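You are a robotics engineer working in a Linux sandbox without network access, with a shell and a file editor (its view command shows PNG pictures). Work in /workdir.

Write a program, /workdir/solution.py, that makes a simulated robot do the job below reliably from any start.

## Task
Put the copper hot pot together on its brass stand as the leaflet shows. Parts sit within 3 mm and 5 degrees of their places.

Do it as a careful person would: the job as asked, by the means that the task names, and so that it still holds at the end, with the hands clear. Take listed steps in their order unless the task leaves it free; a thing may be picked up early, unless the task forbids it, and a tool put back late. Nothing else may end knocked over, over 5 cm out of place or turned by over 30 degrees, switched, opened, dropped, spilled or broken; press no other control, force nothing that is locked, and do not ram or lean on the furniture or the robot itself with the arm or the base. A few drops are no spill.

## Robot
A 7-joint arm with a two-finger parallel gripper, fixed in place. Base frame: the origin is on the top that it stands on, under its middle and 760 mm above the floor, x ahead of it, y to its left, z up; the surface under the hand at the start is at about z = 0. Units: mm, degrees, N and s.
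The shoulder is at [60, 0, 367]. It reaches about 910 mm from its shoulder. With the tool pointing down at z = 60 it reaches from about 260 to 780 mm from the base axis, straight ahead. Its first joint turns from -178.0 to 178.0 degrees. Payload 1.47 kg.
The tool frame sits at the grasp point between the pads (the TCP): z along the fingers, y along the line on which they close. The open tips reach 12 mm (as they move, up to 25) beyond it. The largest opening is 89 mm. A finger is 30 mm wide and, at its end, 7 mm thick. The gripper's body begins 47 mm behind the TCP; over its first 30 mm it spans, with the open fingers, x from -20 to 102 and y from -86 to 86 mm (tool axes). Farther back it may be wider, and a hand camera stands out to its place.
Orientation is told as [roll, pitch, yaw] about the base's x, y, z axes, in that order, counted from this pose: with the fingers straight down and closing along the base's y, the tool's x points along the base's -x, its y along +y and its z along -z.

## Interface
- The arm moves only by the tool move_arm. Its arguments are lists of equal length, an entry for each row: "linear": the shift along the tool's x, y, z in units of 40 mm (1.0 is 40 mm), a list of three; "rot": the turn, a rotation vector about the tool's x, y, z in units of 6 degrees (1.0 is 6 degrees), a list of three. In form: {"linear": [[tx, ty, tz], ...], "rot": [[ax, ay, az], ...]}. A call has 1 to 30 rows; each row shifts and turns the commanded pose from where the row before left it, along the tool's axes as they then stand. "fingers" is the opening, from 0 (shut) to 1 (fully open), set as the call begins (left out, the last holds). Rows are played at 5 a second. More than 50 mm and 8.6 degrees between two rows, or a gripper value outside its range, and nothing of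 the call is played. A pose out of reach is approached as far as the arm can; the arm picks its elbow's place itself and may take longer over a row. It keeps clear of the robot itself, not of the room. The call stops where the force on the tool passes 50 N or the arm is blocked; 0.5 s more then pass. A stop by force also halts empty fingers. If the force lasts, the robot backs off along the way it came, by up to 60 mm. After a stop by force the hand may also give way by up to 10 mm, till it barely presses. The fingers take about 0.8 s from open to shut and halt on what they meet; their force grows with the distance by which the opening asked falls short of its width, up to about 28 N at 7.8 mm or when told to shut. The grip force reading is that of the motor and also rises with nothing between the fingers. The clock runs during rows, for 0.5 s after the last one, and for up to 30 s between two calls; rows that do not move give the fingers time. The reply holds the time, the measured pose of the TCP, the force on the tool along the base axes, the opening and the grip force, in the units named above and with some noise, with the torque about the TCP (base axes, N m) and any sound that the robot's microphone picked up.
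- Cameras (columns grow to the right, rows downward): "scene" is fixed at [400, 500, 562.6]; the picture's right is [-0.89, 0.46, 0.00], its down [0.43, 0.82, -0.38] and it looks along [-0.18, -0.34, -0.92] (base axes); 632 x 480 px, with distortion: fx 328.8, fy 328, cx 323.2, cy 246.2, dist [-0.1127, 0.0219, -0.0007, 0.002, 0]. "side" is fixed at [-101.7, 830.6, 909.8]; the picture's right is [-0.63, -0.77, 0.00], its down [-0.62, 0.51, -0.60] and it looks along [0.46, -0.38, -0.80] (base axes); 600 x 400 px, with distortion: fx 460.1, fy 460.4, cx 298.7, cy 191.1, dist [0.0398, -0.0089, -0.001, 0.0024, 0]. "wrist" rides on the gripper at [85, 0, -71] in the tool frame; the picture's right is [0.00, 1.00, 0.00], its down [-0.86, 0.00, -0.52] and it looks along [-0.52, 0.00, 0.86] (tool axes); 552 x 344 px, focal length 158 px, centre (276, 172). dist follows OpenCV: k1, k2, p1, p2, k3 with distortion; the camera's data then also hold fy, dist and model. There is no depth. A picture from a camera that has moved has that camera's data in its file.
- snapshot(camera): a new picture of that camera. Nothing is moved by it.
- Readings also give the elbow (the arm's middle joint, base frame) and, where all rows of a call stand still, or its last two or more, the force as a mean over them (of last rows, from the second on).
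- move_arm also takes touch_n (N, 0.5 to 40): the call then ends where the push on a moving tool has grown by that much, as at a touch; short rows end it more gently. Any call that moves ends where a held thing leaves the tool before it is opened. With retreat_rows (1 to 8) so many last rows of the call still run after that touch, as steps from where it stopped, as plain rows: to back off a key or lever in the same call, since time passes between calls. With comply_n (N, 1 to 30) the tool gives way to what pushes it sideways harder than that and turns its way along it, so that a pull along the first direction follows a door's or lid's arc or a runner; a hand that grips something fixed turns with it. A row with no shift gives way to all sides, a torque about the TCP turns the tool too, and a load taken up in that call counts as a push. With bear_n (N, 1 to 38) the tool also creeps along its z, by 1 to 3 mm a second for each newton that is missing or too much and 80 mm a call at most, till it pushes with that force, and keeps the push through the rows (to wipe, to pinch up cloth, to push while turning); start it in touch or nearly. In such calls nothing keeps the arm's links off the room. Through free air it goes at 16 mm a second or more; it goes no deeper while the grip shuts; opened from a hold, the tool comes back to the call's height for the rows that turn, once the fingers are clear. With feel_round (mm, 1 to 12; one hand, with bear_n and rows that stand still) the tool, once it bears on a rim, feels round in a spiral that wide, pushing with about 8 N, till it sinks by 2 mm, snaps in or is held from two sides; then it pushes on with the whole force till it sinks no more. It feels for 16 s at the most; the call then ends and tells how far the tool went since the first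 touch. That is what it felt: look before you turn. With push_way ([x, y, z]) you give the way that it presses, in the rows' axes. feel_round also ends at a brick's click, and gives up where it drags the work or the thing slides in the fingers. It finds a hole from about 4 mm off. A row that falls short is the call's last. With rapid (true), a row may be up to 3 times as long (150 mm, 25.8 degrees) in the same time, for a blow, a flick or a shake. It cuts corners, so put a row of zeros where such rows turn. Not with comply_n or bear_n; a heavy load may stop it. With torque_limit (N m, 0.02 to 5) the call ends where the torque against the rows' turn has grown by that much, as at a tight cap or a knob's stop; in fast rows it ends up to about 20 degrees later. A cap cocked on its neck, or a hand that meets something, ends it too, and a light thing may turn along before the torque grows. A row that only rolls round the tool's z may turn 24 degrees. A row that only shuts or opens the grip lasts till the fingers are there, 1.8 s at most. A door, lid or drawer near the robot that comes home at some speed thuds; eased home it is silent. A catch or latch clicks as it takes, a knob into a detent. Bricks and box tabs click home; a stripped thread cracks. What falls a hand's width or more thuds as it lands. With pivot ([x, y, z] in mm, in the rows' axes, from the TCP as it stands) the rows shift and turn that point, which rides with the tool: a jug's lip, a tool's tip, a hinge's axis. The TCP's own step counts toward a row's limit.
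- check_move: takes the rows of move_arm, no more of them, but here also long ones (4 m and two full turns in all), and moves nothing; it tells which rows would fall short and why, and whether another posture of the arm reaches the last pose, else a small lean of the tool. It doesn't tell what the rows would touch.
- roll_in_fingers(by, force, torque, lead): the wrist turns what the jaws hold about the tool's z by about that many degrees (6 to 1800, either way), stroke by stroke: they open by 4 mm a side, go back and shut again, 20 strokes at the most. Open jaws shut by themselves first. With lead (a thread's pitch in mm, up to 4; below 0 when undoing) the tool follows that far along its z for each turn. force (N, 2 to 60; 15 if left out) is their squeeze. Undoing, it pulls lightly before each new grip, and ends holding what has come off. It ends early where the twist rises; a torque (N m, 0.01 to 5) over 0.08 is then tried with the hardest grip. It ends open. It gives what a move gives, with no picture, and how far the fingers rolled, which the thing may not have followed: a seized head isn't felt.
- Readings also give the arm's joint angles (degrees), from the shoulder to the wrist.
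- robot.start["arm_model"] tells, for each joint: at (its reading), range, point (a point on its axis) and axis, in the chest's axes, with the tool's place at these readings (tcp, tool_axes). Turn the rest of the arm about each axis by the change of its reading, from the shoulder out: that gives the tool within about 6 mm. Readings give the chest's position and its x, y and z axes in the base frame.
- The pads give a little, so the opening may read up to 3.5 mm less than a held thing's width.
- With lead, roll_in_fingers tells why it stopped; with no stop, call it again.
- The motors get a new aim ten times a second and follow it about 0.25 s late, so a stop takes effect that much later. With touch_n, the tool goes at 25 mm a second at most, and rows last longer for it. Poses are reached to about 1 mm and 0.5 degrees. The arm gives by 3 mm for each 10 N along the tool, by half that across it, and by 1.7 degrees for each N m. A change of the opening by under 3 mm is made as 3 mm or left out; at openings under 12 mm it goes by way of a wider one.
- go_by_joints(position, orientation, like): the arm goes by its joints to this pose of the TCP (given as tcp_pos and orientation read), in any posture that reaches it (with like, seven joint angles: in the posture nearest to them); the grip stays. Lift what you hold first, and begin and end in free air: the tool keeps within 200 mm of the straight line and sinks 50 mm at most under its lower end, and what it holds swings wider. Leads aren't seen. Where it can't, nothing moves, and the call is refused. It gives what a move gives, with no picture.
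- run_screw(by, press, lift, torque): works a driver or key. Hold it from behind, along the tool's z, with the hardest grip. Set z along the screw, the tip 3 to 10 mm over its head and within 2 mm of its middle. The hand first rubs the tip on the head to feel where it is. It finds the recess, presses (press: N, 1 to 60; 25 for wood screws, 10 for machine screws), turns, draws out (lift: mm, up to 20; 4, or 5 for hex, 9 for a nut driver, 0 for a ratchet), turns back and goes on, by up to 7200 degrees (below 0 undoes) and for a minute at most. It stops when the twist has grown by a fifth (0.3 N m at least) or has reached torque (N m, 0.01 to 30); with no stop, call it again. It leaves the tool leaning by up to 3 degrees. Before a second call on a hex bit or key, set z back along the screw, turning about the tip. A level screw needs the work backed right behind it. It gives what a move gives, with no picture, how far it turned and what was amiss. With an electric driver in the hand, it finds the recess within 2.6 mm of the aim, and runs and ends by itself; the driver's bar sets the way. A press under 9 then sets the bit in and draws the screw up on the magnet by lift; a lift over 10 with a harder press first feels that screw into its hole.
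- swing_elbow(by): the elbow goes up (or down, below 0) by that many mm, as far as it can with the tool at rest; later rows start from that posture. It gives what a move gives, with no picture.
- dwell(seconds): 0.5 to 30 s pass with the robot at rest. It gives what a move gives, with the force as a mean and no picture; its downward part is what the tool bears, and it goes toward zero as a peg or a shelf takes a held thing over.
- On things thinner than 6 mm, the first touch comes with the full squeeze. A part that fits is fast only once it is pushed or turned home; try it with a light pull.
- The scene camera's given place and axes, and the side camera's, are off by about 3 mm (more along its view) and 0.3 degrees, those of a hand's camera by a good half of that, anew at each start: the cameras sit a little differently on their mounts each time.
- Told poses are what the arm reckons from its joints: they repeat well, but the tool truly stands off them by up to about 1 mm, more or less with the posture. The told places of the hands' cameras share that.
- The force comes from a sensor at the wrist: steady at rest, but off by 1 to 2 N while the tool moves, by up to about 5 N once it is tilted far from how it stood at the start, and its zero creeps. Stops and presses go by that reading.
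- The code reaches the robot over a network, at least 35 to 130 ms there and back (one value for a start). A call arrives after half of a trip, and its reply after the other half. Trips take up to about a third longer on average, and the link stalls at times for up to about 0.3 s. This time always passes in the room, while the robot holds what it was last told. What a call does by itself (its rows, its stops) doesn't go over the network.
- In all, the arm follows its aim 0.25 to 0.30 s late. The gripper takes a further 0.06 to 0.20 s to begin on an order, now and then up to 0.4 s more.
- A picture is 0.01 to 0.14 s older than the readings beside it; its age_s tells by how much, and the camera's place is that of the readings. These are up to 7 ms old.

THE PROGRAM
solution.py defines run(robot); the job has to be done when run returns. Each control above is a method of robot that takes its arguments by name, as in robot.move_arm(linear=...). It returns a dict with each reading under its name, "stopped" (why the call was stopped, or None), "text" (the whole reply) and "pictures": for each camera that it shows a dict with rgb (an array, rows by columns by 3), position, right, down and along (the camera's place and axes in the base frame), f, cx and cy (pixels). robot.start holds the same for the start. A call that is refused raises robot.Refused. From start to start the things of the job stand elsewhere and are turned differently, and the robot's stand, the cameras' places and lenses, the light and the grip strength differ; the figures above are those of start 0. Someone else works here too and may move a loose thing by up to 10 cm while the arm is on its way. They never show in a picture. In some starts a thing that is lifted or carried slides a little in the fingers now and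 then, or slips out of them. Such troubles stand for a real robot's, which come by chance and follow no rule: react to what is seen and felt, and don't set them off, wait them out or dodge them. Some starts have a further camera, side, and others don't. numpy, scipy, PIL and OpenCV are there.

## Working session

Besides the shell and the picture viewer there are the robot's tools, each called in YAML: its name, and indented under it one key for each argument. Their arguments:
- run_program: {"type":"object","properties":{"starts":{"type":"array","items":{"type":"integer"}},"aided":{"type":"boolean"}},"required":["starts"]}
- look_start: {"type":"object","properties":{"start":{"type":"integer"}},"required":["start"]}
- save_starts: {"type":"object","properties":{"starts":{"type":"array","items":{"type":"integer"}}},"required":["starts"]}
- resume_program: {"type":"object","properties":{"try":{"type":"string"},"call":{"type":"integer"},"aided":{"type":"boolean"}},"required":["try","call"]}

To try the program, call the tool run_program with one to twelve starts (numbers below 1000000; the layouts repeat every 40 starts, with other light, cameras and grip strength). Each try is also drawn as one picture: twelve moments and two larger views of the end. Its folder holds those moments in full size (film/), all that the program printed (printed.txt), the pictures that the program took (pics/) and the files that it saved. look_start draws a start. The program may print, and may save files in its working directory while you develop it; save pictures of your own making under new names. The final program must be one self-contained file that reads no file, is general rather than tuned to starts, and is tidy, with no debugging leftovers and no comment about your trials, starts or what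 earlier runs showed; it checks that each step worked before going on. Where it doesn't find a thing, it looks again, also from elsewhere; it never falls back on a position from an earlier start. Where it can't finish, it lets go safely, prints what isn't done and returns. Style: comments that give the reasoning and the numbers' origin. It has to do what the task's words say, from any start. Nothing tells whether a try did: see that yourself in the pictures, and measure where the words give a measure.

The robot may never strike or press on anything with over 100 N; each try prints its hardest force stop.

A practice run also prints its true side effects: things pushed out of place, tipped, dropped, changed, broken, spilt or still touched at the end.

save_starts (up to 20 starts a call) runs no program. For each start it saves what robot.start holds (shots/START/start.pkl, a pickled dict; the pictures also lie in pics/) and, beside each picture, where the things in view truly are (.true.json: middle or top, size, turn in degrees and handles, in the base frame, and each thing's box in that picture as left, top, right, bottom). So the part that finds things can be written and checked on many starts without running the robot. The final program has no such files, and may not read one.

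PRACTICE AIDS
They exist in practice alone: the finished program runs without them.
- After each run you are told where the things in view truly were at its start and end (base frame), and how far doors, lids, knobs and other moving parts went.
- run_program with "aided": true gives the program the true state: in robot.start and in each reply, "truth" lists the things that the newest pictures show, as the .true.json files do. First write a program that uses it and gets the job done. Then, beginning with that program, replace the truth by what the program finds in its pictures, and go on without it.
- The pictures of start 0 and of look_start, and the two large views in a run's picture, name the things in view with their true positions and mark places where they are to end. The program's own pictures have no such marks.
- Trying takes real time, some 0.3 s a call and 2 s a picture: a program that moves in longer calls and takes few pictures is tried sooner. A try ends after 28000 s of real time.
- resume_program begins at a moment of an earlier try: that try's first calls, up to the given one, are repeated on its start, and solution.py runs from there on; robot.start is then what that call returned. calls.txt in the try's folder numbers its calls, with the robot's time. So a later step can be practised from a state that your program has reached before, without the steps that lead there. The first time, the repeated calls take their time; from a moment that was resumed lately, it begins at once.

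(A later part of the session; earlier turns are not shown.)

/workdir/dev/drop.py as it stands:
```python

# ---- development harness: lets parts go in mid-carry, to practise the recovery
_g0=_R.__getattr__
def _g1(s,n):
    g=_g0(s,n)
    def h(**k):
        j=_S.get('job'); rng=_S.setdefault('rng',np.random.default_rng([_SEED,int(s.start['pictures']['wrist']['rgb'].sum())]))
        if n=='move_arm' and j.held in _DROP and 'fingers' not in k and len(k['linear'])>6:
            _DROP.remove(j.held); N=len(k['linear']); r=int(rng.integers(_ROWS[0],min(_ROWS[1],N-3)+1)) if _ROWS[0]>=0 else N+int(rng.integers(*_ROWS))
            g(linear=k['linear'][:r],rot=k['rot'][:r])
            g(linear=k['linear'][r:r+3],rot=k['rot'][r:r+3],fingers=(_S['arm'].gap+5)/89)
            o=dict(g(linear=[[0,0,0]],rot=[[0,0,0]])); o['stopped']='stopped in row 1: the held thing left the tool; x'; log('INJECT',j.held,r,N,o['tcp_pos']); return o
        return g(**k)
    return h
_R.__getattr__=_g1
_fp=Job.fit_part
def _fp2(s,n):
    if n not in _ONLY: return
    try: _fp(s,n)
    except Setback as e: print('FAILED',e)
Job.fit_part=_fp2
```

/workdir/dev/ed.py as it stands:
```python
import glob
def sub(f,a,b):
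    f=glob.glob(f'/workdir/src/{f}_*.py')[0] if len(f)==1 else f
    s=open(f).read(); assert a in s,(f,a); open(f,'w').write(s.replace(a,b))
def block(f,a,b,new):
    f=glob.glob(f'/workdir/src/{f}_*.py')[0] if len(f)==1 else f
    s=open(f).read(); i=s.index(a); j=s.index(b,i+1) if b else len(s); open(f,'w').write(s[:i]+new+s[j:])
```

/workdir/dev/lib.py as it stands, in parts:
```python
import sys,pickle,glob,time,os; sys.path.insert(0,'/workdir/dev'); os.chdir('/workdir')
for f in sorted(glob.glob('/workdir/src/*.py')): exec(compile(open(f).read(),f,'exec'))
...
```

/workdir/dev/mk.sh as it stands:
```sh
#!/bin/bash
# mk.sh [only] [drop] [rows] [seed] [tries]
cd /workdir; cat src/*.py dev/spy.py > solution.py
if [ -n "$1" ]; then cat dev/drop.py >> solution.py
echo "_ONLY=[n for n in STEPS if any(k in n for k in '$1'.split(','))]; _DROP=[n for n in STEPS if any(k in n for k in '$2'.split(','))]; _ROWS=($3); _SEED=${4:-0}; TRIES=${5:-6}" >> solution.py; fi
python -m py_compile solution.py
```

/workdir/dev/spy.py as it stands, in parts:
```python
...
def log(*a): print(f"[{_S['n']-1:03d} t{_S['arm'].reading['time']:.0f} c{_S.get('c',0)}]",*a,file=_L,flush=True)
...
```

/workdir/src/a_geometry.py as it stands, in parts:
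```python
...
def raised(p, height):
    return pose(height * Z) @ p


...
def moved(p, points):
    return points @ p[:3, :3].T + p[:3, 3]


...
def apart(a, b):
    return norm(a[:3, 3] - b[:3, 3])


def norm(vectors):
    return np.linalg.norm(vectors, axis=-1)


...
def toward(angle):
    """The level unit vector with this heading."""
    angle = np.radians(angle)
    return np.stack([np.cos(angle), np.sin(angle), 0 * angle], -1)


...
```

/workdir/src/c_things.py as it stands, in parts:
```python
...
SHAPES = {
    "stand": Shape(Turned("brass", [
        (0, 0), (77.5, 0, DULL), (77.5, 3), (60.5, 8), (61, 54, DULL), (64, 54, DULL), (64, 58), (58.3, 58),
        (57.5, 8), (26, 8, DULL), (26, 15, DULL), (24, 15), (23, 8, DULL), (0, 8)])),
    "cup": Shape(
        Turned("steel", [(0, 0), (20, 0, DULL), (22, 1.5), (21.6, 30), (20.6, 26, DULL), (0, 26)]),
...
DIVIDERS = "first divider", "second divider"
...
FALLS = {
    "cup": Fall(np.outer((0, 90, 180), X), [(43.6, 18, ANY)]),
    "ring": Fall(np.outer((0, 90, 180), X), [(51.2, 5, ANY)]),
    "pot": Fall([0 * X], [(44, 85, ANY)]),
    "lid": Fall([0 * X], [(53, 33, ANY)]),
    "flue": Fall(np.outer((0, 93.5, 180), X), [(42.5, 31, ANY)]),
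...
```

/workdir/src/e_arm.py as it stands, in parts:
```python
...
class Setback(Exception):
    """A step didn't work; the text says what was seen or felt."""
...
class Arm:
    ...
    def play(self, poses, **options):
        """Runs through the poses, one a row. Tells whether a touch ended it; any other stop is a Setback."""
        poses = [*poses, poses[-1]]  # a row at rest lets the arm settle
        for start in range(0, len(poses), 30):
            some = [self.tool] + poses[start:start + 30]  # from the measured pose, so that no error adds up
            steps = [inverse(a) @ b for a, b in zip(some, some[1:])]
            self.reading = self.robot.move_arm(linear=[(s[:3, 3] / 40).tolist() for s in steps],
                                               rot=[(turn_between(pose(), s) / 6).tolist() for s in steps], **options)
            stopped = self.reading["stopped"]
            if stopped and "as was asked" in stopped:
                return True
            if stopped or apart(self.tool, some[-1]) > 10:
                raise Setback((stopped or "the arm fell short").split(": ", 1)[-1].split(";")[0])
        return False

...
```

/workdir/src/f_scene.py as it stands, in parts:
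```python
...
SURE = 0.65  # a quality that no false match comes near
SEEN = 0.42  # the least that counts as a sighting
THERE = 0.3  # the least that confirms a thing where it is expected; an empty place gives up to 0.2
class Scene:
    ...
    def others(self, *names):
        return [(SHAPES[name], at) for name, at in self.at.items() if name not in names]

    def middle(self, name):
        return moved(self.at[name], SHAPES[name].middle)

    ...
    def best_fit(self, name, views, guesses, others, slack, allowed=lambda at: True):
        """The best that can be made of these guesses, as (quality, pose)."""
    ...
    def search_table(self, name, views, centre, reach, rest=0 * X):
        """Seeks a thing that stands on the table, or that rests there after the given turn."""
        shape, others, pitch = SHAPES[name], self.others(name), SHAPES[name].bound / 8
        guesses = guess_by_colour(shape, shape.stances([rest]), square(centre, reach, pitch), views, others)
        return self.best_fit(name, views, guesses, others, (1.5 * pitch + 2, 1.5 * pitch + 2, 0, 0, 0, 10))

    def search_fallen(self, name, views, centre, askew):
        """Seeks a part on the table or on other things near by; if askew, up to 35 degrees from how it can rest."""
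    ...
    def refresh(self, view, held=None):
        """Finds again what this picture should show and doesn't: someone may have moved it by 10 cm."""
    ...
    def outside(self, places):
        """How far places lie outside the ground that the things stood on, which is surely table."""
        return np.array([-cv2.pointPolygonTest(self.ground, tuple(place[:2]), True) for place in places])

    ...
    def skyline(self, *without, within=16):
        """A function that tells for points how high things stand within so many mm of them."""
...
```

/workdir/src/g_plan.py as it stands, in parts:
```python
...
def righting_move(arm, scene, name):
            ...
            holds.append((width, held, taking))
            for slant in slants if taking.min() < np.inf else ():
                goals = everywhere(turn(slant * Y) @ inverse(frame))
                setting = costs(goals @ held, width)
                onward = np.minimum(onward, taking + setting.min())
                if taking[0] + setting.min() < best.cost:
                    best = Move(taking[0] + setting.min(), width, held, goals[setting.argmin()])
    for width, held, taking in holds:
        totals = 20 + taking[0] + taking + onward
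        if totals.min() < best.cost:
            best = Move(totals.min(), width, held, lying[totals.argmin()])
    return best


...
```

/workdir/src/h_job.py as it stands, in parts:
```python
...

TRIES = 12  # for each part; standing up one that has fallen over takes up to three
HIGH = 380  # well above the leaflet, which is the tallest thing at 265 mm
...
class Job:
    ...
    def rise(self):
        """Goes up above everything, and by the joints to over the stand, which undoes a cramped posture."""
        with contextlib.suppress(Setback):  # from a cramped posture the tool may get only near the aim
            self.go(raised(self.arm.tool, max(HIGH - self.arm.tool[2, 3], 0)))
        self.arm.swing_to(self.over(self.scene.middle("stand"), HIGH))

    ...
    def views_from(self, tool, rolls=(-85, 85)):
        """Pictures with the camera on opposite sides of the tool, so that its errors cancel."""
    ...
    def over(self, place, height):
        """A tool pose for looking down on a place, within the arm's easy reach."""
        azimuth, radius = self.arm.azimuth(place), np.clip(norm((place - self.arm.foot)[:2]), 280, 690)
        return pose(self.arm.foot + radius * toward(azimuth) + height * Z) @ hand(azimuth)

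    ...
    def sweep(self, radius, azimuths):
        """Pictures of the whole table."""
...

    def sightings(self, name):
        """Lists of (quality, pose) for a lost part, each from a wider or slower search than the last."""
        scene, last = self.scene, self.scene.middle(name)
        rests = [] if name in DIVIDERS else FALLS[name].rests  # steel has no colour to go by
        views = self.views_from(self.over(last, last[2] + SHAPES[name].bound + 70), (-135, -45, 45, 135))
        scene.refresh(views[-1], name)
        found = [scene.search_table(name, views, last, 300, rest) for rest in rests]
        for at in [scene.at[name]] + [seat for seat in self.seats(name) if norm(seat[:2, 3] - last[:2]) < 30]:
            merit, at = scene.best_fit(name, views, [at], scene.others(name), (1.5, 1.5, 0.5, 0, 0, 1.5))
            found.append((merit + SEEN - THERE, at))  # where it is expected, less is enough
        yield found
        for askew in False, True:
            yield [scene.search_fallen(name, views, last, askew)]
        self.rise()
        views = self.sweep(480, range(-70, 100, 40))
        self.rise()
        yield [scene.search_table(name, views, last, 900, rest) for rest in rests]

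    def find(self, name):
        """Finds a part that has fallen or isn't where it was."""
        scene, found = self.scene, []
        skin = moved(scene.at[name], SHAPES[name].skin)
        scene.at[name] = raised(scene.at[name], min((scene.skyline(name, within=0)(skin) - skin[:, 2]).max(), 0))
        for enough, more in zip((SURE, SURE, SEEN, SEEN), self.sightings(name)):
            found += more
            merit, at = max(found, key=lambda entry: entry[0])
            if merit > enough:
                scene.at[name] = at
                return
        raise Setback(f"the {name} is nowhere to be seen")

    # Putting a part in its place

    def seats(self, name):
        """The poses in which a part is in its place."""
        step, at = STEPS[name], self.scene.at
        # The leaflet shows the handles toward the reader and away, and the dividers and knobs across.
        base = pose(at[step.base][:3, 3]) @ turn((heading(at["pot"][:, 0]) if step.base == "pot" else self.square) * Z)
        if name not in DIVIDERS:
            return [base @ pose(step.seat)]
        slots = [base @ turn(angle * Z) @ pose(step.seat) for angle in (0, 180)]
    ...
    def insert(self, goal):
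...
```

run_program:
  starts: [35,26,28,29,31]
  aided: true

```text
start 35: the program ran to its end; ended at 618 s after 258 calls; force stops 0; side effects: none; picture: runs/025_start35/film.png
truly, at the start (base frame, mm): steel fuel cup middle [714.0, 27.0, 15.0], turned -167.0 degrees; black flame ring middle [644.0, -63.0, 10.0], turned -47.0 degrees; copper chimney pot middle [711.0, -241.0, 56.0], turned -55.0 degrees; steel divider middle [529.0, 251.0, 27.0], turned -66.0 degrees; steel divider middle [486.0, 231.0, 27.0], turned 114.0 degrees; copper ring lid middle [233.0, 104.0, 19.0], turned 28.0 degrees; brass flue middle [406.0, 339.0, 33.0], turned -143.0 degrees; damper cap middle [614.0, 193.0, 15.0], turned -82.0 degrees; brass burner stand middle [530.0, 41.0, 29.0], turned 130.0 degrees; leaflet middle [335.0, -291.0, 133.0], turned 132.0 degrees; divider rack middle [507.0, 241.0, 9.0], turned 114.0 degrees
truly, at the end (base frame, mm): steel fuel cup middle [714.0, 27.0, 15.0], turned -167.0 degrees; black flame ring middle [644.0, -63.0, 10.0], turned -47.0 degrees; copper chimney pot middle [531.0, 40.0, 106.0], turned -52.0 degrees; steel divider middle [501.0, 79.0, 83.0], turned 128.0 degrees; steel divider middle [562.0, 1.0, 83.0], turned -53.0 degrees; copper ring lid middle [233.0, 104.0, 19.0], turned 28.0 degrees; brass flue middle [406.0, 339.0, 33.0], turned -143.0 degrees; damper cap middle [614.0, 193.0, 15.0], turned -82.0 degrees; brass burner stand middle [531.0, 41.0, 29.0], turned 130.0 degrees; divider rack middle [509.0, 241.0, 9.0], turned 114.0 degrees; leaflet middle [335.0, -291.0, 133.0], turned 132.0 degrees
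Setback with the first divider: the held thing left the tool.
Setback with the second divider: the held thing left the tool.
The hot pot is put together.

start 26: the program ran to its end; ended at 772 s after 322 calls; force stops 0; side effects: none; picture: runs/025_start26/film.png
truly, at the start (base frame, mm): steel fuel cup middle [746.0, 39.0, 15.0], turned -51.0 degrees; black flame ring middle [808.0, -91.0, 10.0], turned -153.0 degrees; copper chimney pot middle [637.0, -165.0, 56.0], turned 53.0 degrees; steel divider middle [494.0, 270.0, 27.0], turned -69.0 degrees; steel divider middle [449.0, 253.0, 27.0], turned 111.0 degrees; copper ring lid middle [311.0, 130.0, 19.0], turned 131.0 degrees; brass flue middle [388.0, 450.0, 33.0], turned -99.0 degrees; damper cap middle [601.0, 211.0, 15.0], turned 42.0 degrees; brass burner stand middle [530.0, 41.0, 29.0], turned 130.0 degrees; leaflet middle [404.0, -243.0, 133.0], turned 132.0 degrees; divider rack middle [472.0, 262.0, 9.0], turned 111.0 degrees
truly, at the end (base frame, mm): steel fuel cup middle [746.0, 39.0, 15.0], turned -51.0 degrees; black flame ring middle [808.0, -91.0, 10.0], turned -153.0 degrees; copper chimney pot middle [531.0, 42.0, 106.0], turned 132.0 degrees; steel divider middle [499.0, 79.0, 83.0], turned 132.0 degrees; steel divider middle [565.0, 5.0, 83.0], turned -48.0 degrees; copper ring lid middle [311.0, 130.0, 19.0], turned 131.0 degrees; brass flue middle [388.0, 450.0, 33.0], turned -99.0 degrees; damper cap middle [601.0, 211.0, 15.0], turned 42.0 degrees; brass burner stand middle [531.0, 41.0, 29.0], turned 130.0 degrees; leaflet middle [404.0, -243.0, 133.0], turned 132.0 degrees; divider rack middle [469.0, 261.0, 9.0], turned 110.0 degrees
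The pot has slid by 1 mm in the fingers.
Setback with the first divider: the held thing left the tool.
Setback with the second divider: the held thing left the tool.
The hot pot is put together.

start 28: the program ran to its end; ended at 702 s after 275 calls; force stops 0; side effects: none; picture: runs/025_start28/film.png
truly, at the start (base frame, mm): steel fuel cup middle [772.0, -57.0, 15.0], turned 21.0 degrees; black flame ring middle [400.0, -88.0, 10.0], turned -99.0 degrees; copper chimney pot middle [671.0, -177.0, 56.0], turned -118.0 degrees; steel divider middle [532.0, 224.0, 27.0], turned -50.0 degrees; steel divider middle [495.0, 193.0, 27.0], turned 130.0 degrees; copper ring lid middle [301.0, 104.0, 19.0], turned 131.0 degrees; brass flue middle [325.0, 289.0, 33.0], turned -85.0 degrees; damper cap middle [404.0, 428.0, 15.0], turned 33.0 degrees; leaflet middle [366.0, -303.0, 133.0], turned 133.0 degrees; brass burner stand middle [530.0, 41.0, 29.0], turned 130.0 degrees
truly, at the end (base frame, mm): steel fuel cup middle [772.0, -57.0, 15.0], turned 21.0 degrees; black flame ring middle [400.0, -88.0, 10.0], turned -99.0 degrees; copper chimney pot middle [530.0, 42.0, 106.0], turned -50.0 degrees; steel divider middle [497.0, 81.0, 83.0], turned 130.0 degrees; steel divider middle [562.0, 4.0, 83.0], turned -50.0 degrees; copper ring lid middle [301.0, 104.0, 19.0], turned 131.0 degrees; brass flue middle [325.0, 289.0, 33.0], turned -85.0 degrees; damper cap middle [404.0, 428.0, 15.0], turned 33.0 degrees; brass burner stand middle [530.0, 41.0, 29.0], turned 130.0 degrees; divider rack middle [512.0, 208.0, 9.0], turned 130.0 degrees; leaflet middle [366.0, -303.0, 133.0], turned 133.0 degrees
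Setback with the first divider: the held thing left the tool.
Setback with the first divider: the held thing left the tool.
Setback with the first divider: the arm fell short.
Setback with the second divider: the held thing left the tool.
The hot pot is put together.

start 29: the program ran to its end; ended at 1093 s after 396 calls; force stops 0; side effects: none; picture: runs/025_start29/film.png
truly, at the start (base frame, mm): steel fuel cup middle [235.0, -439.0, 15.0], turned 131.0 degrees; black flame ring middle [555.0, -419.0, 10.0], turned -166.0 degrees; copper chimney pot middle [441.0, -635.0, 56.0], turned 87.0 degrees; steel divider middle [540.0, -207.0, 27.0], turned -115.0 degrees; steel divider middle [496.0, -187.0, 27.0], turned 65.0 degrees; copper ring lid middle [320.0, -116.0, 19.0], turned 90.0 degrees; brass flue middle [534.0, 16.0, 33.0], turned -73.0 degrees; damper cap middle [536.0, -101.0, 15.0], turned -92.0 degrees; leaflet middle [52.0, -444.0, 133.0], turned 80.0 degrees
truly, at the end (base frame, mm): steel fuel cup middle [235.0, -439.0, 15.0], turned 131.0 degrees; black flame ring middle [555.0, -419.0, 10.0], turned -166.0 degrees; copper chimney pot middle [403.0, -346.0, 106.0], turned 85.0 degrees; steel divider middle [377.0, -582.0, 2.0], turned -142.0 degrees; steel divider middle [398.0, -395.0, 83.0], turned -96.0 degrees; copper ring lid middle [320.0, -116.0, 19.0], turned 90.0 degrees; brass flue middle [534.0, 16.0, 33.0], turned -73.0 degrees; damper cap middle [536.0, -101.0, 15.0], turned -92.0 degrees; brass burner stand middle [404.0, -346.0, 29.0], turned 85.0 degrees; divider rack middle [517.0, -193.0, 9.0], turned 68.0 degrees; leaflet middle [52.0, -444.0, 133.0], turned 80.0 degrees
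The pot has slid by 5 mm in the fingers.
Setback with the first divider: the held thing left the tool.
Setback with the first divider: something was in the hand's way.
Setback with the first divider: the held thing left the tool.
Setback with the first divider: the held thing left the tool.
Setback with the first divider: the held thing left the tool.
FAILED the first divider isn't in its place after 8 tries
Setback with the second divider: the held thing left the tool.
Setback with the second divider: the arm fell short.
The hot pot is put together.

start 31: the program ran to its end; ended at 697 s after 264 calls; force stops 0; side effects: none; picture: runs/025_start31/film.png
truly, at the start (base frame, mm): steel fuel cup middle [492.0, 31.0, 15.0], turned 10.0 degrees; black flame ring middle [633.0, 275.0, 10.0], turned -75.0 degrees; copper chimney pot middle [666.0, -22.0, 56.0], turned 122.0 degrees; steel divider middle [559.0, 375.0, 27.0], turned -47.0 degrees; steel divider middle [524.0, 342.0, 27.0], turned 133.0 degrees; copper ring lid middle [264.0, 310.0, 19.0], turned -45.0 degrees; brass flue middle [328.0, 429.0, 33.0], turned 22.0 degrees; damper cap middle [403.0, 517.0, 15.0], turned -131.0 degrees; divider rack middle [541.0, 359.0, 9.0], turned 133.0 degrees; brass burner stand middle [530.0, 183.0, 29.0], turned 130.0 degrees
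truly, at the end (base frame, mm): steel fuel cup middle [492.0, 31.0, 15.0], turned 10.0 degrees; black flame ring middle [633.0, 275.0, 10.0], turned -75.0 degrees; copper chimney pot middle [530.0, 183.0, 106.0], turned 128.0 degrees; steel divider middle [499.0, 224.0, 83.0], turned 128.0 degrees; steel divider middle [560.0, 144.0, 83.0], turned -52.0 degrees; copper ring lid middle [264.0, 310.0, 19.0], turned -45.0 degrees; brass flue middle [328.0, 429.0, 33.0], turned 22.0 degrees; damper cap middle [403.0, 517.0, 15.0], turned -131.0 degrees; brass burner stand middle [530.0, 183.0, 29.0], turned 130.0 degrees; divider rack middle [543.0, 360.0, 9.0], turned 133.0 degrees; leaflet middle [422.0, -124.0, 133.0], turned 134.0 degrees
Setback with the first divider: the held thing left the tool.
Setback with the second divider: the held thing left the tool.
The hot pot is put together.
```

```bash
cd /workdir; cat > dev/rl.sh <<'EOF'
#!/bin/bash
for f in /workdir/runs/$1/log.txt; do echo == $f; grep -E "INJECT|FIND|right|drag|STOP|CHECK .*div|SAY Set|move .*div|felt" $f | sed -e 's/np.float64//g; s/the commanded pose is now the measured one//; s/ divider//g' | cut -c1-190; done
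EOF
chmod +x dev/rl.sh; dev/rl.sh '025*'
```

```text
== /workdir/runs/025_start26/log.txt
[015 t101 c47] move first 10.2 3 ('lean 0', [101.0, 50.0], '[563.3   2.1  62.4] yaw -49.9 tilt 0.0')
[019 t132 c64] INJECT first 4 22 [558.5, 176.5, 92.6]
[019 t136 c64] SAY Setback with the first: the held thing left the tool.
[023 t167 c78] FIND first [529.5 229.8  11.8] yaw -65.0 tilt 54.2 true-bel [-0.8 -1.2 -0.3] tilt 54 yaw -66 cpu 90
[023 t167 c78] right first 23.9 ((6.0), (6.0), [[-13.0, 26.0, -77.0], [-3.0, 21.0, -4.0]], '[344.9 303.6  11.6] yaw -125.0 tilt 54.2')
[031 t260 c106] FIND first [346.3 303.9  12.3] yaw -125.2 tilt 54.2 true-bel [-0.4 -1.5  0.2] tilt 54 yaw -126 cpu 73
[031 t260 c106] right first 2.8 ((24.0), (30.0), [[-8.0, -33.0, -4.0], [1.0, 73.0, 1.0]], '[ 545.1 -114.9    0. ] yaw 165.0 tilt 0.0')
[039 t362 c142] FIND first [ 545.2 -114.7    0.3] yaw 165.5 tilt 0.0 true-bel [-0.7 -0.2 -0.2] tilt 0 yaw 165 cpu 1
[039 t362 c142] move first 31.9 3 ('lean 0', [1.0, 60.0], '[498.9  78.6  62.4] yaw 130.1 tilt 0.0')
[046 t420 c166] CHECK first True [ 0.6 -0.4  0. ] [0.  0.  0.1] true-bel [ 0.  -0.8 -0.1] tilt 0 yaw 130 130.7
[046 t420 c166] move second 8.5 3 ('lean 0', [-78.0, 50.0], '[563.8   2.7  62.4] yaw -49.4 tilt 0.0')
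[050 t442 c181] INJECT second 4 28 [475.6, 191.3, 93.4]
[050 t446 c181] SAY Setback with the second: the held thing left the tool.
[054 t472 c193] FIND second [496.1 194.8   2.6] yaw 6.3 tilt 90.0 true-bel [-0.6 -0.4  0.6] tilt 90 yaw 6 cpu 42
[054 t472 c193] right second 80.3 ((23.0), (23.0), [[-36.0, 38.0, -38.0], [-36.0, 41.0, -60.0]], '[638.2 -94.6   1.5] yaw -8.7 tilt 90.0')
[062 t572 c225] FIND second [638.7 -94.4   2.3] yaw -8.3 tilt 90.0 true-bel [-1.   0.2  0.3] tilt 90 yaw -9 cpu 1
[062 t572 c225] right second 34.3 ((52.0), (38.0), [[50.0, 75.0, -140.0], [7.0, 90.0, 9.0]], '[ 545.1 -129.9    0. ] yaw -120.0 tilt 0.0')
[070 t652 c260] FIND second [ 544.2 -130.2    0. ] yaw -119.9 tilt 0.0 true-bel [ 0.4 -1.2 -0.5] tilt 0 yaw -120 cpu 1
[070 t652 c260] move second 10.6 3 ('lean 0', [105.0, 50.0], '[563.8   2.7  62.4] yaw -49.4 tilt 0.0')
[075 t742 c309] felt [ 0.1  2.4 45.7] 179.89999999998886
[077 t767 c320] CHECK second True [ 0.6 -0.1  0. ] [0.  0.  0.4] true-bel [-0.8  1.3 -0.2] tilt 0 yaw -48 -47.6
== /workdir/runs/025_start28/log.txt
[015 t100 c47] move first 10.7 3 ('lean 0', [-106.0, 51.0], '[561.1   3.4  62. ] yaw -50.7 tilt 0.0')
[019 t124 c63] INJECT first 5 30 [505.1, 164.2, 180.8]
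[019 t129 c63] SAY Setback with the first: the held thing left the tool.
[023 t155 c75] FIND first [500.8 168.2  18.2] yaw 105.1 tilt 0.3 true-bel [ 0.2  0.  -0.3] tilt 0 yaw 106 cpu 1
[023 t155 c75] move first 8.9 3 ('lean 0', [-85.0, 51.0], '[561.1   3.4  62. ] yaw -50.7 tilt 0.0')
[027 t173 c87] STOP stopped in row 5: the held thing left the tool;  [500.9, 164.4, 151.0] [0.1, 0.0, 0.4]
[027 t175 c87] SAY Setback with the first: the held thing left the tool.
[031 t200 c98] FIND first [523.  146.   11.6] yaw 113.0 tilt 91.4 true-bel [ 1.1 -0.3  0.1] tilt 90 yaw 114 cpu 90
[031 t200 c98] right first inf False
[031 t200 c98] drag first -33.0 ((30.0), array([88.6, 15.6,  0. ]))
[031 t250 c104] SAY Setback with the first: the arm fell short.
[035 t285 c118] FIND first [577.5 157.5   2.5] yaw 111.7 tilt 90.0 true-bel [ 0.5 -0.1  0.5] tilt 90 yaw 112 cpu 38
[035 t285 c118] right first 51.8 ((30.0), (60.0), [[-2.0, 87.0, -3.0], [55.0, 80.0, -141.0]], '[ 635.1 -145.     0. ] yaw 165.0 tilt 0.0')
[043 t390 c155] FIND first [ 636.1 -141.1    1.8] yaw 163.5 tilt 90.0 true-bel [ 0.6 -0.4 -0.2] tilt 90 yaw 164 cpu 36
[043 t390 c155] right first 27.8 ((38.0), (53.0), [[45.0, 57.0, 46.0], [12.0, -66.0, 4.0]], '[ 560.1 -205.     0. ] yaw -120.0 tilt 0.0')
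[051 t490 c194] FIND first [ 559.9 -205.5   -0.1] yaw -119.8 tilt 0.0 true-bel [ 1.2 -0.  -0.6] tilt 0 yaw -120 cpu 1
[051 t490 c194] move first 9.8 3 ('lean 0', [97.0, 51.0], '[561.1   3.4  62. ] yaw -50.7 tilt 0.0')
[058 t552 c220] CHECK first True [ 0.7 -0.7  0. ] [0. 0. 0.] true-bel [ 0.4 -0.7 -0.6] tilt 0 yaw -50 -50.3
[058 t552 c220] move second 13.2 3 ('lean 0', [75.0, -119.0], '[497.5  80.8  61.9] yaw 129.7 tilt 0.0')
[062 t574 c235] INJECT second 6 30 [520.2, 180.3, 103.4]
[062 t578 c235] SAY Setback with the second: the held thing left the tool.
[066 t606 c249] FIND second [509.7 199.3  17.7] yaw -13.5 tilt 0.3 true-bel [-0.   0.3 -0.8] tilt 0 yaw -14 cpu 97
[066 t606 c249] move second 13.9 3 ('lean 0', [37.0, -119.0], '[497.5  80.8  61.9] yaw 129.7 tilt 0.0')
[073 t696 c273] CHECK second True [-0.3  0.   0. ] [0.  0.  0.2] true-bel [ 0.1 -0.4 -0.5] tilt 0 yaw 130 129.8
== /workdir/runs/025_start29/log.txt
[015 t99 c48] move first 17.1 3 ('lean 0', [92.0, 47.0], '[ 398.4 -394.6   61.6] yaw -96.0 tilt 0.0')
[019 t128 c64] INJECT first 9 19 [475.5, -345.1, 184.2]
[019 t133 c64] SAY Setback with the first: the held thing left the tool.
[023 t161 c75] FIND first [ 512.8 -283.9    2.9] yaw -93.1 tilt 90.0 true-bel [ 1.2  0.5 -1.1] tilt 90 yaw -93 cpu 39
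[023 t161 c75] right first inf False
[023 t161 c75] drag first -22.2 ((30.0), array([ 62.4, -36. ,   0. ]))
[023 t201 c80] SAY Setback with the first: something was in the hand's way.
[027 t229 c94] FIND first [ 512.8 -283.6    2.8] yaw -93.0 tilt 90.0 true-bel [ 1.3  0.6 -1.2] tilt 90 yaw -93 cpu 1
[027 t229 c94] right first inf False
[027 t229 c94] drag first -30.9 ((30.0), array([ 62.4, -36. ,   0. ]))
[031 t285 c113] FIND first [ 577.  -320.7    1.6] yaw -92.0 tilt 90.0 true-bel [-0.8  0.9 -0.4] tilt 90 yaw -92 cpu 1
[031 t285 c113] right first 74.3 ((23.0), (23.0), [[-11.0, 68.0, -22.0], [-30.0, 50.0, -66.0]], '[ 367.9 -570.5    1.5] yaw -62.0 tilt 90.0')
[035 t324 c130] STOP stopped in row 9: the held thing left the tool;  [525.4, -378.8, 150.6] [0.6, 0.3, -0.1]
[035 t327 c130] SAY Setback with the first: the held thing left the tool.
[039 t356 c145] FIND first [ 573.2 -345.     2.3] yaw -89.5 tilt 90.0 true-bel [ 0.9 -0.2  0.3] tilt 90 yaw -90 cpu 40
[039 t356 c145] right first inf False
[039 t356 c145] drag first -41.6 ((15.0), array([36.8, 30.9,  0. ]))
[043 t431 c162] FIND first [ 610.7 -317.7    1.7] yaw -89.7 tilt 90.0 true-bel [ 1.1  0.5 -0.3] tilt 90 yaw -90 cpu 1
[043 t431 c162] right first 74.4 ((8.0), (8.0), [[9.0, 28.0, -39.0], [1.0, 31.0, -3.0]], '[ 375.1 -597.8    1.5] yaw -149.7 tilt 90.0')
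[047 t469 c178] STOP stopped in row 20: the held thing left the tool;  [372.1, -579.9, 42.4] [-0.1, -0.6, 0.1]
[047 t474 c178] SAY Setback with the first: the held thing left the tool.
[051 t501 c191] FIND first [ 446.9 -564.6    2. ] yaw -137.0 tilt 90.0 true-bel [ 1.3 -0.5  0. ] tilt 90 yaw -137 cpu 35
[051 t501 c191] right first 52.2 ((30.0), (60.0), [[74.0, 2.0, 103.0], [59.0, 78.0, -137.0]], '[ 424.8 -505.1    0. ] yaw 120.0 tilt 0.0')
[055 t558 c206] STOP stopped in row 5: the held thing left the tool;  [425.4, -543.5, 72.9] [0.0, -1.4, 0.7]
[055 t560 c206] SAY Setback with the first: the held thing left the tool.
[059 t595 c220] FIND first [ 449.1 -557.4    2.1] yaw -141.7 tilt 89.2 true-bel [1.7 0.1 0.4] tilt 90 yaw -143 cpu 1
[059 t595 c220] right first 63.9 ((12.0), (12.0), [[15.0, 51.0, 74.0], [15.0, 49.0, 68.0]], '[ 377.5 -581.2    3. ] yaw -141.7 tilt 89.2')
[067 t664 c251] FIND first [ 389.4 -596.7    1.7] yaw -142.0 tilt 90.0 true-bel [ 1.3 -0.6 -0.3] tilt 90 yaw -142 cpu 40
[067 t664 c251] move second 9.0 3 ('lean 0', [-88.0, 47.0], '[ 398.4 -394.6   61.6] yaw -96.0 tilt 0.0')
[071 t715 c266] INJECT second 7 29 [467.4, -240.7, 176.8]
[071 t719 c266] SAY Setback with the second: the held thing left the tool.
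[075 t744 c277] FIND second [ 481.8 -215.3   19.6] yaw -92.5 tilt 90.0 true-bel [ 0.8  0.5 -0.4] tilt 90 yaw -92 cpu 46
[075 t744 c277] right second inf False
[075 t744 c277] drag second -20.6 ((0.0), array([ 30.8, -84.6,   0. ]))
[075 t791 c282] SAY Setback with the second: the arm fell short.
[079 t827 c298] FIND second [ 496.4 -263.8    2. ] yaw -93.9 tilt 90.0 true-bel [ 1.8  0.4 -0.1] tilt 90 yaw -94 cpu 43
[079 t827 c298] right second 92.7 ((23.0), (23.0), [[-56.0, 25.0, -62.0], [-4.0, 68.0, -8.0]], '[ 350.2 -476.6    1.5] yaw 131.1 tilt 90.0')
[087 t933 c330] FIND second [ 365.7 -461.8    1.8] yaw 131.2 tilt 90.0 true-bel [ 0.2  1.7 -0.2] tilt 90 yaw 131 cpu 44
[087 t933 c330] right second 27.0 ((38.0), (52.0), [[40.0, 61.0, 40.0], [5.0, -48.0, -0.0]], '[ 259.8 -625.1    0. ] yaw -165.0 tilt 0.0')
[095 t1028 c368] FIND second [ 260.7 -623.9   -0.3] yaw -164.7 tilt 0.0 true-bel [ 0.7  0.9 -0.8] tilt 0 yaw -165 cpu 1
[095 t1028 c368] move second 9.4 3 ('lean 0', [93.0, 47.0], '[ 398.4 -394.6   61.6] yaw -96.0 tilt 0.0')
[102 t1088 c394] CHECK second True [-0.   0.3  0. ] [ 0.   0.  -0.3] true-bel [ 0.5 -1.1 -0.8] tilt 0 yaw -96 -95.7
== /workdir/runs/025_start31/log.txt
[015 t121 c47] move first 9.2 3 ('lean 0', [84.0, 68.0], '[561.9 145.2  61.6] yaw -51.5 tilt 0.0')
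[019 t145 c61] INJECT first 6 19 [592.9, 283.2, 170.5]
[019 t150 c61] SAY Setback with the first: the held thing left the tool.
[023 t183 c75] FIND first [587.3 302.3  -0.8] yaw -48.8 tilt 0.0 true-bel [ 1.   1.1 -1.3] tilt 0 yaw -49 cpu 94
[023 t183 c75] move first inf None False
[023 t183 c75] move first 32.9 3 ('lean 30', [122.0, 141.0], '[425. 305.   0.] yaw -51.5 tilt 0.0')
[027 t250 c94] move first 29.9 3 ('lean 0', [-89.0, 78.0], '[499.7 223.5  61.6] yaw 128.5 tilt 0.0')
[034 t314 c121] CHECK first True [-0.5  0.6  0. ] [0.  0.  0.4] true-bel [-0.5  1.5 -0.9] tilt 0 yaw 129 128.4
[034 t314 c121] move second 10.1 3 ('lean 0', [-96.0, 68.0], '[561.4 145.1  61.6] yaw -52.0 tilt 0.0')
[038 t343 c138] INJECT second 6 30 [531.5, 300.9, 184.2]
[038 t347 c138] SAY Setback with the second: the held thing left the tool.
[042 t372 c150] FIND second [506.  328.5   1.2] yaw 120.5 tilt 90.0 true-bel [-1.   0.9 -0.8] tilt 90 yaw 121 cpu 41
[042 t372 c150] right second inf False
[042 t372 c150] drag second -32.4 ((15.0), array([-59.1, -10.4,   0. ]))
[046 t442 c167] FIND second [449.6 319.2   1.4] yaw 120.3 tilt 90.0 true-bel [ 0.2  0.8 -0.6] tilt 90 yaw 121 cpu 1
[046 t442 c167] right second 82.1 ((0.0), (0.0), [[0.0, 20.0, -81.0], [0.0, 39.0, 15.0]], '[674.8 -14.8   1.5] yaw -14.7 tilt 90.0')
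[054 t523 c198] FIND second [668.4 -32.7   1.1] yaw -14.6 tilt 90.0 true-bel [ 1.1  0.5 -0.9] tilt 90 yaw -14 cpu 40
[054 t523 c198] right second 39.6 ((38.0), (53.0), [[-35.0, 71.0, -46.0], [47.0, 81.0, -135.0]], '[665. 110.   0.] yaw 15.0 tilt 0.0')
[062 t629 c237] FIND second [664.2 111.   -0.9] yaw 15.0 tilt 0.0 true-bel [ 1.3  0.4 -1.4] tilt 0 yaw 15 cpu 1
[062 t629 c237] move second 9.5 3 ('lean 0', [-5.0, 68.0], '[561.4 145.1  61.6] yaw -52.0 tilt 0.0')
[069 t691 c262] CHECK second True [-0.2  0.   0. ] [0.  0.  0.1] true-bel [-0.6  0.8 -0.8] tilt 0 yaw -52 -52.4
== /workdir/runs/025_start35/log.txt
[015 t101 c46] move first 9.6 3 ('lean 0', [94.0, 52.0], '[562.9   2.   62.3] yaw -51.9 tilt 0.0')
[019 t131 c63] INJECT first 5 20 [578.0, 157.5, 137.9]
[019 t135 c63] SAY Setback with the first: the held thing left the tool.
[023 t163 c75] FIND first [568.2 188.2   0.1] yaw -62.7 tilt 0.0 true-bel [-0.9  0.8 -0.4] tilt 0 yaw -62 cpu 89
[023 t163 c75] move first 31.4 3 ('lean 0', [-97.0, 62.0], '[501.2  80.6  62.3] yaw 128.1 tilt 0.0')
[028 t275 c119] felt [ 0.9  0.3 46.4] 179.71715757473018
[030 t297 c128] CHECK first True [ 0.6 -0.4  0. ] [0.  0.  0.3] true-bel [-1.3 -0.3 -0.2] tilt 0 yaw 128 127.7
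[030 t297 c128] move second 9.0 3 ('lean 0', [-86.0, 53.0], '[562.5   1.5  62.3] yaw -52.6 tilt 0.0')
[034 t316 c142] INJECT second 9 30 [513.8, 149.5, 185.7]
[034 t320 c142] SAY Setback with the second: the held thing left the tool.
[038 t346 c154] FIND second [512.  161.6   2.5] yaw 63.7 tilt 90.0 true-bel [-1.4  0.1  0.5] tilt 90 yaw 64 cpu 43
[038 t346 c154] right second 136.4 ((45.0), (45.0), [[-24.0, 83.0, 157.0], [-17.0, -77.0, -13.0]], '[421.4 123.1   1.5] yaw -146.3 tilt 90.0')
[046 t456 c193] FIND second [433.8 106.    2.2] yaw -146.7 tilt 90.0 true-bel [-0.5  0.4  0.2] tilt 90 yaw -147 cpu 42
[046 t456 c193] right second 43.9 ((38.0), (52.0), [[-74.0, 39.0, -19.0], [33.0, 84.0, -155.0]], '[ 515.  -114.8    0. ] yaw -165.0 tilt 0.0')
[054 t556 c232] FIND second [ 516.1 -114.7   -0.3] yaw -165.4 tilt 0.0 true-bel [-1.1 -0.3 -0.8] tilt 0 yaw -165 cpu 1
[054 t556 c232] move second 23.4 3 ('lean 0', [151.0, 53.0], '[562.5   1.5  62.3] yaw -52.6 tilt 0.0')
[061 t613 c256] CHECK second True [ 0.1 -0.5  0. ] [ 0.   0.  -1.1] true-bel [-0.6 -0.9 -0.4] tilt 0 yaw -53 -53.0
```

```bash
cd /workdir; cat > /tmp/e5.py <<'EOF'
import sys; sys.path.insert(0,'/workdir/dev')
from ed import *
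sub('e','''            if stopped or apart(self.tool, some[-1]) > 10:''','''            if stopped or (apart(self.tool, some[-1]) > 10 and "bear_n" not in options):''')
sub('g','''        totals = 20 + taking[0] + taking + onward
''','''        totals = 10 + 0.05 * norm((lying - at)[:, :3, 3]) + taking[0] + taking + onward
''')
block('h','    def sightings','    # Putting a part','''    def sightings(self, name):
        """Lists of (quality, pose) for a lost part, each from a wider or slower search than the last."""
        scene, last = self.scene, self.scene.middle(name)

        def look_round(place):
            return self.views_from(self.over(place, place[2] + SHAPES[name].bound + 70), (-135, -45, 45, 135))

        rests = [] if name in DIVIDERS else list(FALLS[name].rests)  # steel has no colour to go by
        views = look_round(last)
        scene.refresh(views[-1], name)
        found = [scene.search_table(name, views, last, 300, rest) for rest in rests]
        for at in [scene.at[name]] + [seat for seat in self.seats(name) if norm(seat[:2, 3] - last[:2]) < 30]:
            merit, at = scene.best_fit(name, views, [at], scene.others(name), (1.5, 1.5, 0.5, 0, 0, 1.5))
            found.append((merit + SEEN - THERE, at))  # where it is expected, less is enough
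        yield found
        for askew in False, True:
            yield [scene.search_fallen(name, views, last, askew)]
        if rests:
            self.rise()
            views = self.sweep(480, range(-70, 100, 40))
            self.rise()
            yield [scene.search_table(name, views, last, 900, rest) for rest in rests]
        places = last * (1, 1, 0) + 190 * toward(np.arange(0, 360, 60))
        for place in places[scene.outside(places) < 100]:
            yield [scene.search_fallen(name, look_round(place), place, False)]

    def find(self, name):
        """Finds a part that has fallen or isn't where it was."""
        scene, found = self.scene, []
        skin = moved(scene.at[name], SHAPES[name].skin)
        scene.at[name] = raised(scene.at[name], min((scene.skyline(name, within=0)(skin) - skin[:, 2]).max(), 0))
        for search, more in enumerate(self.sightings(name)):
            found += more
            merit, at = max(found, key=lambda entry: entry[0])
            if merit > (SURE if search < 2 else SEEN):  # a weak match only counts once all near by is tried
                scene.at[name] = at
                return
        raise Setback(f"the {name} is nowhere to be seen")

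''')
sub('h','TRIES = 12  # for each part; standing up one that has fallen over takes up to three','TRIES = 20  # for each part; standing up one that has fallen over takes up to four')
EOF
python /tmp/e5.py; dev/mk.sh cup,ring,pot,lid,flue cup,ring,pot,lid,flue 3,12 2 8; sed -i 's/CHECK .\*div/CHECK/; s/|move .\*div//' dev/rl.sh
```

```text
(no output)
```

run_program:
  starts: [30,32,33,34,36]
  aided: true

```text
start 30: the program ran to its end; ended at 1381 s after 497 calls; force stops 0; side effects: none; picture: runs/026_start30/film.png
truly, at the start (base frame, mm): steel fuel cup middle [544.0, -542.0, 15.0], turned 109.0 degrees; black flame ring middle [541.0, -671.0, 10.0], turned -100.0 degrees; copper chimney pot middle [386.0, -543.0, 56.0], turned 92.0 degrees; steel divider middle [617.0, -233.0, 27.0], turned -98.0 degrees; steel divider middle [569.0, -226.0, 27.0], turned 82.0 degrees; copper ring lid middle [388.0, -140.0, 19.0], turned 19.0 degrees; brass flue middle [615.0, -120.0, 33.0], turned -175.0 degrees; damper cap middle [596.0, 32.0, 15.0], turned -8.0 degrees; leaflet middle [101.0, -440.0, 133.0], turned 92.0 degrees; brass burner stand middle [454.0, -346.0, 29.0], turned 85.0 degrees
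truly, at the end (base frame, mm): steel fuel cup middle [549.0, -491.0, 15.0], turned -161.0 degrees; black flame ring middle [305.0, -400.0, 10.0], turned -74.0 degrees; copper chimney pot middle [455.0, -346.0, 106.0], turned 84.0 degrees; steel divider middle [617.0, -233.0, 27.0], turned -98.0 degrees; steel divider middle [569.0, -226.0, 27.0], turned 82.0 degrees; copper ring lid middle [289.0, -234.0, 19.0], turned -106.0 degrees; brass flue middle [615.0, -120.0, 33.0], turned -175.0 degrees; damper cap middle [596.0, 32.0, 15.0], turned -8.0 degrees; brass burner stand middle [454.0, -346.0, 29.0], turned 85.0 degrees; leaflet middle [101.0, -440.0, 133.0], turned 92.0 degrees; divider rack middle [593.0, -229.0, 9.0], turned 82.0 degrees
Setback with the cup: the held thing left the tool.
Setback with the cup: the held thing left the tool.
FAILED the cup isn't in its place after 8 tries
Setback with the ring: the held thing left the tool.
Setback with the ring: the ring meets nothing to rest on.
Setback with the ring: the ring meets nothing to rest on.
Setback with the ring: the ring meets nothing to rest on.
Setback with the ring: the ring meets nothing to rest on.
Setback with the ring: the ring meets nothing to rest on.
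FAILED the ring isn't in its place after 8 tries
Setback with the pot: the held thing left the tool.
Setback with the lid: the held thing left the tool.
Stopped: row 1 steps farther than a row can; nothing moved. Not done: cup, ring, first divider, second divider, lid, flue, cap.

start 32: the program ran to its end; ended at 3191 s after 1018 calls; force stops 0; side effects: hp flue on the floor; picture: runs/026_start32/film.png
truly, at the start (base frame, mm): steel fuel cup middle [714.0, -182.0, 15.0], turned 41.0 degrees; black flame ring middle [511.0, 205.0, 10.0], turned -14.0 degrees; copper chimney pot middle [553.0, -141.0, 56.0], turned 137.0 degrees; steel divider middle [397.0, 234.0, 27.0], turned -50.0 degrees; steel divider middle [360.0, 204.0, 27.0], turned 130.0 degrees; copper ring lid middle [227.0, 110.0, 19.0], turned -63.0 degrees; brass flue middle [322.0, 376.0, 33.0], turned -36.0 degrees; damper cap middle [274.0, 271.0, 15.0], turned -138.0 degrees; divider rack middle [378.0, 219.0, 9.0], turned 130.0 degrees; brass burner stand middle [460.0, 41.0, 29.0], turned 130.0 degrees
truly, at the end (base frame, mm): steel fuel cup middle [460.0, 42.0, 23.0], turned 50.0 degrees; black flame ring middle [452.0, 85.0, 34.0], turned 8.0 degrees; copper chimney pot middle [459.0, 40.0, 107.0], turned 130.0 degrees; steel divider middle [397.0, 234.0, 27.0], turned -50.0 degrees; steel divider middle [360.0, 204.0, 27.0], turned 130.0 degrees; copper ring lid middle [460.0, 41.0, 123.0], turned -50.0 degrees; brass flue middle [52.0, 522.0, -727.0], turned 100.0 degrees; damper cap middle [274.0, 271.0, 15.0], turned -138.0 degrees; brass burner stand middle [460.0, 41.0, 29.0], turned 130.0 degrees; divider rack middle [378.0, 219.0, 9.0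], turned 130.0 degrees; leaflet middle [335.0, -331.0, 133.0], turned 122.0 degrees
Setback with the cup: the held thing left the tool.
Setback with the ring: the held thing left the tool.
FAILED the ring isn't in its place after 8 tries
Setback with the pot: the held thing left the tool.
The pot has slid by 1 mm in the fingers.
Setback with the lid: the held thing left the tool.
Setback with the flue: the held thing left the tool.
Setback with the flue: the flue is nowhere to be seen.
Setback with the flue: the flue is nowhere to be seen.
Setback with the flue: the flue is nowhere to be seen.
Setback with the flue: the flue is nowhere to be seen.
Setback with the flue: the flue is nowhere to be seen.
Setback with the flue: the flue is nowhere to be seen.
Setback with the flue: the flue is nowhere to be seen.
FAILED the flue isn't in its place after 8 tries
The hot pot is put together.

start 33: the program ran to its end; ended at 1592 s after 595 calls; force stops 0; side effects: none; picture: runs/026_start33/film.png
truly, at the start (base frame, mm): steel fuel cup middle [654.0, -38.0, 15.0], turned -47.0 degrees; black flame ring middle [716.0, 56.0, 10.0], turned -113.0 degrees; copper chimney pot middle [766.0, -177.0, 56.0], turned -83.0 degrees; steel divider middle [555.0, 271.0, 27.0], turned -52.0 degrees; steel divider middle [517.0, 241.0, 27.0], turned 128.0 degrees; copper ring lid middle [285.0, 215.0, 19.0], turned -164.0 degrees; brass flue middle [446.0, 378.0, 33.0], turned -133.0 degrees; damper cap middle [361.0, 363.0, 15.0], turned -95.0 degrees; brass burner stand middle [530.0, 41.0, 29.0], turned 130.0 degrees; divider rack middle [536.0, 256.0, 9.0], turned 128.0 degrees
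truly, at the end (base frame, mm): steel fuel cup middle [504.0, -124.0, 15.0], turned -74.0 degrees; black flame ring middle [603.0, -102.0, 10.0], turned -143.0 degrees; copper chimney pot middle [530.0, 41.0, 106.0], turned -51.0 degrees; steel divider middle [555.0, 271.0, 27.0], turned -52.0 degrees; steel divider middle [517.0, 241.0, 27.0], turned 128.0 degrees; copper ring lid middle [530.0, 42.0, 123.0], turned 130.0 degrees; brass flue middle [530.0, 42.0, 183.0], turned -149.0 degrees; damper cap middle [361.0, 363.0, 15.0], turned -95.0 degrees; brass burner stand middle [530.0, 41.0, 29.0], turned 130.0 degrees; divider rack middle [536.0, 256.0, 9.0], turned 128.0 degrees; leaflet middle [350.0, -300.0, 133.0], turned 129.0 degrees
Setback with the cup: the held thing left the tool.
FAILED the cup isn't in its place after 8 tries
Setback with the ring: the held thing left the tool.
Setback with the ring: the ring meets nothing to rest on.
Setback with the ring: the ring meets nothing to rest on.
Setback with the ring: the ring meets nothing to rest on.
Setback with the ring: the ring meets nothing to rest on.
Setback with the ring: the ring meets nothing to rest on.
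Setback with the ring: the ring meets nothing to rest on.
Setback with the ring: the ring meets nothing to rest on.
FAILED the ring isn't in its place after 8 tries
Setback with the pot: the held thing left the tool.
The pot has slid by 2 mm in the fingers.
Setback with the lid: the held thing left the tool.
Setback with the flue: the held thing left the tool.
The hot pot is put together.

start 34: the program ran to its end; ended at 680 s after 298 calls; force stops 0; side effects: none; picture: runs/026_start34/film.png
truly, at the start (base frame, mm): steel fuel cup middle [754.0, -41.0, 15.0], turned 118.0 degrees; black flame ring middle [843.0, -125.0, 10.0], turned -166.0 degrees; copper chimney pot middle [686.0, -219.0, 56.0], turned 30.0 degrees; steel divider middle [568.0, 253.0, 27.0], turned -51.0 degrees; steel divider middle [530.0, 223.0, 27.0], turned 129.0 degrees; copper ring lid middle [308.0, 189.0, 19.0], turned 93.0 degrees; brass flue middle [474.0, 342.0, 33.0], turned -145.0 degrees; damper cap middle [392.0, 360.0, 15.0], turned -47.0 degrees; divider rack middle [549.0, 238.0, 9.0], turned 129.0 degrees
truly, at the end (base frame, mm): steel fuel cup middle [531.0, 42.0, 23.0], turned 84.0 degrees; black flame ring middle [531.0, 42.0, 40.0], turned -125.0 degrees; copper chimney pot middle [531.0, 41.0, 106.0], turned 131.0 degrees; steel divider middle [568.0, 253.0, 27.0], turned -51.0 degrees; steel divider middle [530.0, 223.0, 27.0], turned 129.0 degrees; copper ring lid middle [531.0, 41.0, 123.0], turned 131.0 degrees; brass flue middle [532.0, 41.0, 183.0], turned -97.0 degrees; damper cap middle [392.0, 360.0, 15.0], turned -47.0 degrees; brass burner stand middle [530.0, 41.0, 29.0], turned 130.0 degrees; divider rack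 middle [549.0, 238.0, 9.0], turned 129.0 degrees
Setback with the cup: the held thing left the tool.
Setback with the ring: the ring isn't between the fingers.
Setback with the ring: the held thing left the tool.
Setback with the pot: the held thing left the tool.
Setback with the lid: the held thing left the tool.
Setback with the flue: the held thing left the tool.
The hot pot is put together.

start 36: the program ran to its end; ended at 1753 s after 630 calls; force stops 0; side effects: none; picture: runs/026_start36/film.png
truly, at the start (base frame, mm): steel fuel cup middle [761.0, 162.0, 15.0], turned -158.0 degrees; black flame ring middle [876.0, 44.0, 10.0], turned 138.0 degrees; copper chimney pot middle [740.0, -87.0, 56.0], turned 148.0 degrees; steel divider middle [612.0, 336.0, 27.0], turned -33.0 degrees; steel divider middle [586.0, 296.0, 27.0], turned 147.0 degrees; copper ring lid middle [371.0, 198.0, 19.0], turned 125.0 degrees; brass flue middle [495.0, 276.0, 33.0], turned 38.0 degrees; damper cap middle [419.0, 443.0, 15.0], turned -140.0 degrees; divider rack middle [599.0, 316.0, 9.0], turned 147.0 degrees
truly, at the end (base frame, mm): steel fuel cup middle [589.0, -40.0, 22.0], turned -94.0 degrees; black flame ring middle [447.0, 322.0, 10.0], turned 109.0 degrees; copper chimney pot middle [602.0, 111.0, 106.0], turned 128.0 degrees; steel divider middle [612.0, 336.0, 27.0], turned -33.0 degrees; steel divider middle [586.0, 296.0, 27.0], turned 147.0 degrees; copper ring lid middle [601.0, 111.0, 123.0], turned -51.0 degrees; brass flue middle [603.0, 112.0, 183.0], turned 159.0 degrees; damper cap middle [419.0, 443.0, 15.0], turned -140.0 degrees; brass burner stand middle [601.0, 112.0, 29.0], turned 130.0 degrees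; divider rack middle [599.0, 316.0, 9.0], turned 147.0 degrees; leaflet middle [421.0, -228.0, 133.0], turned 146.0 degrees
Setback with the cup: the held thing left the tool.
Setback with the cup: something was in the hand's way.
Setback with the cup: something was in the hand's way.
Setback with the cup: the cup isn't between the fingers.
Setback with the cup: the cup isn't between the fingers.
Setback with the cup: the cup isn't between the fingers.
Setback with the cup: the cup isn't between the fingers.
FAILED the cup isn't in its place after 8 tries
Setback with the ring: the held thing left the tool.
Setback with the ring: the ring meets nothing to rest on.
Setback with the ring: the ring isn't seen in its place.
FAILED the ring isn't in its place after 8 tries
Setback with the pot: the held thing left the tool.
Setback with the lid: the held thing left the tool.
Setback with the flue: the held thing left the tool.
The flue has slid by 2 mm in the fingers.
The hot pot is put together.
```

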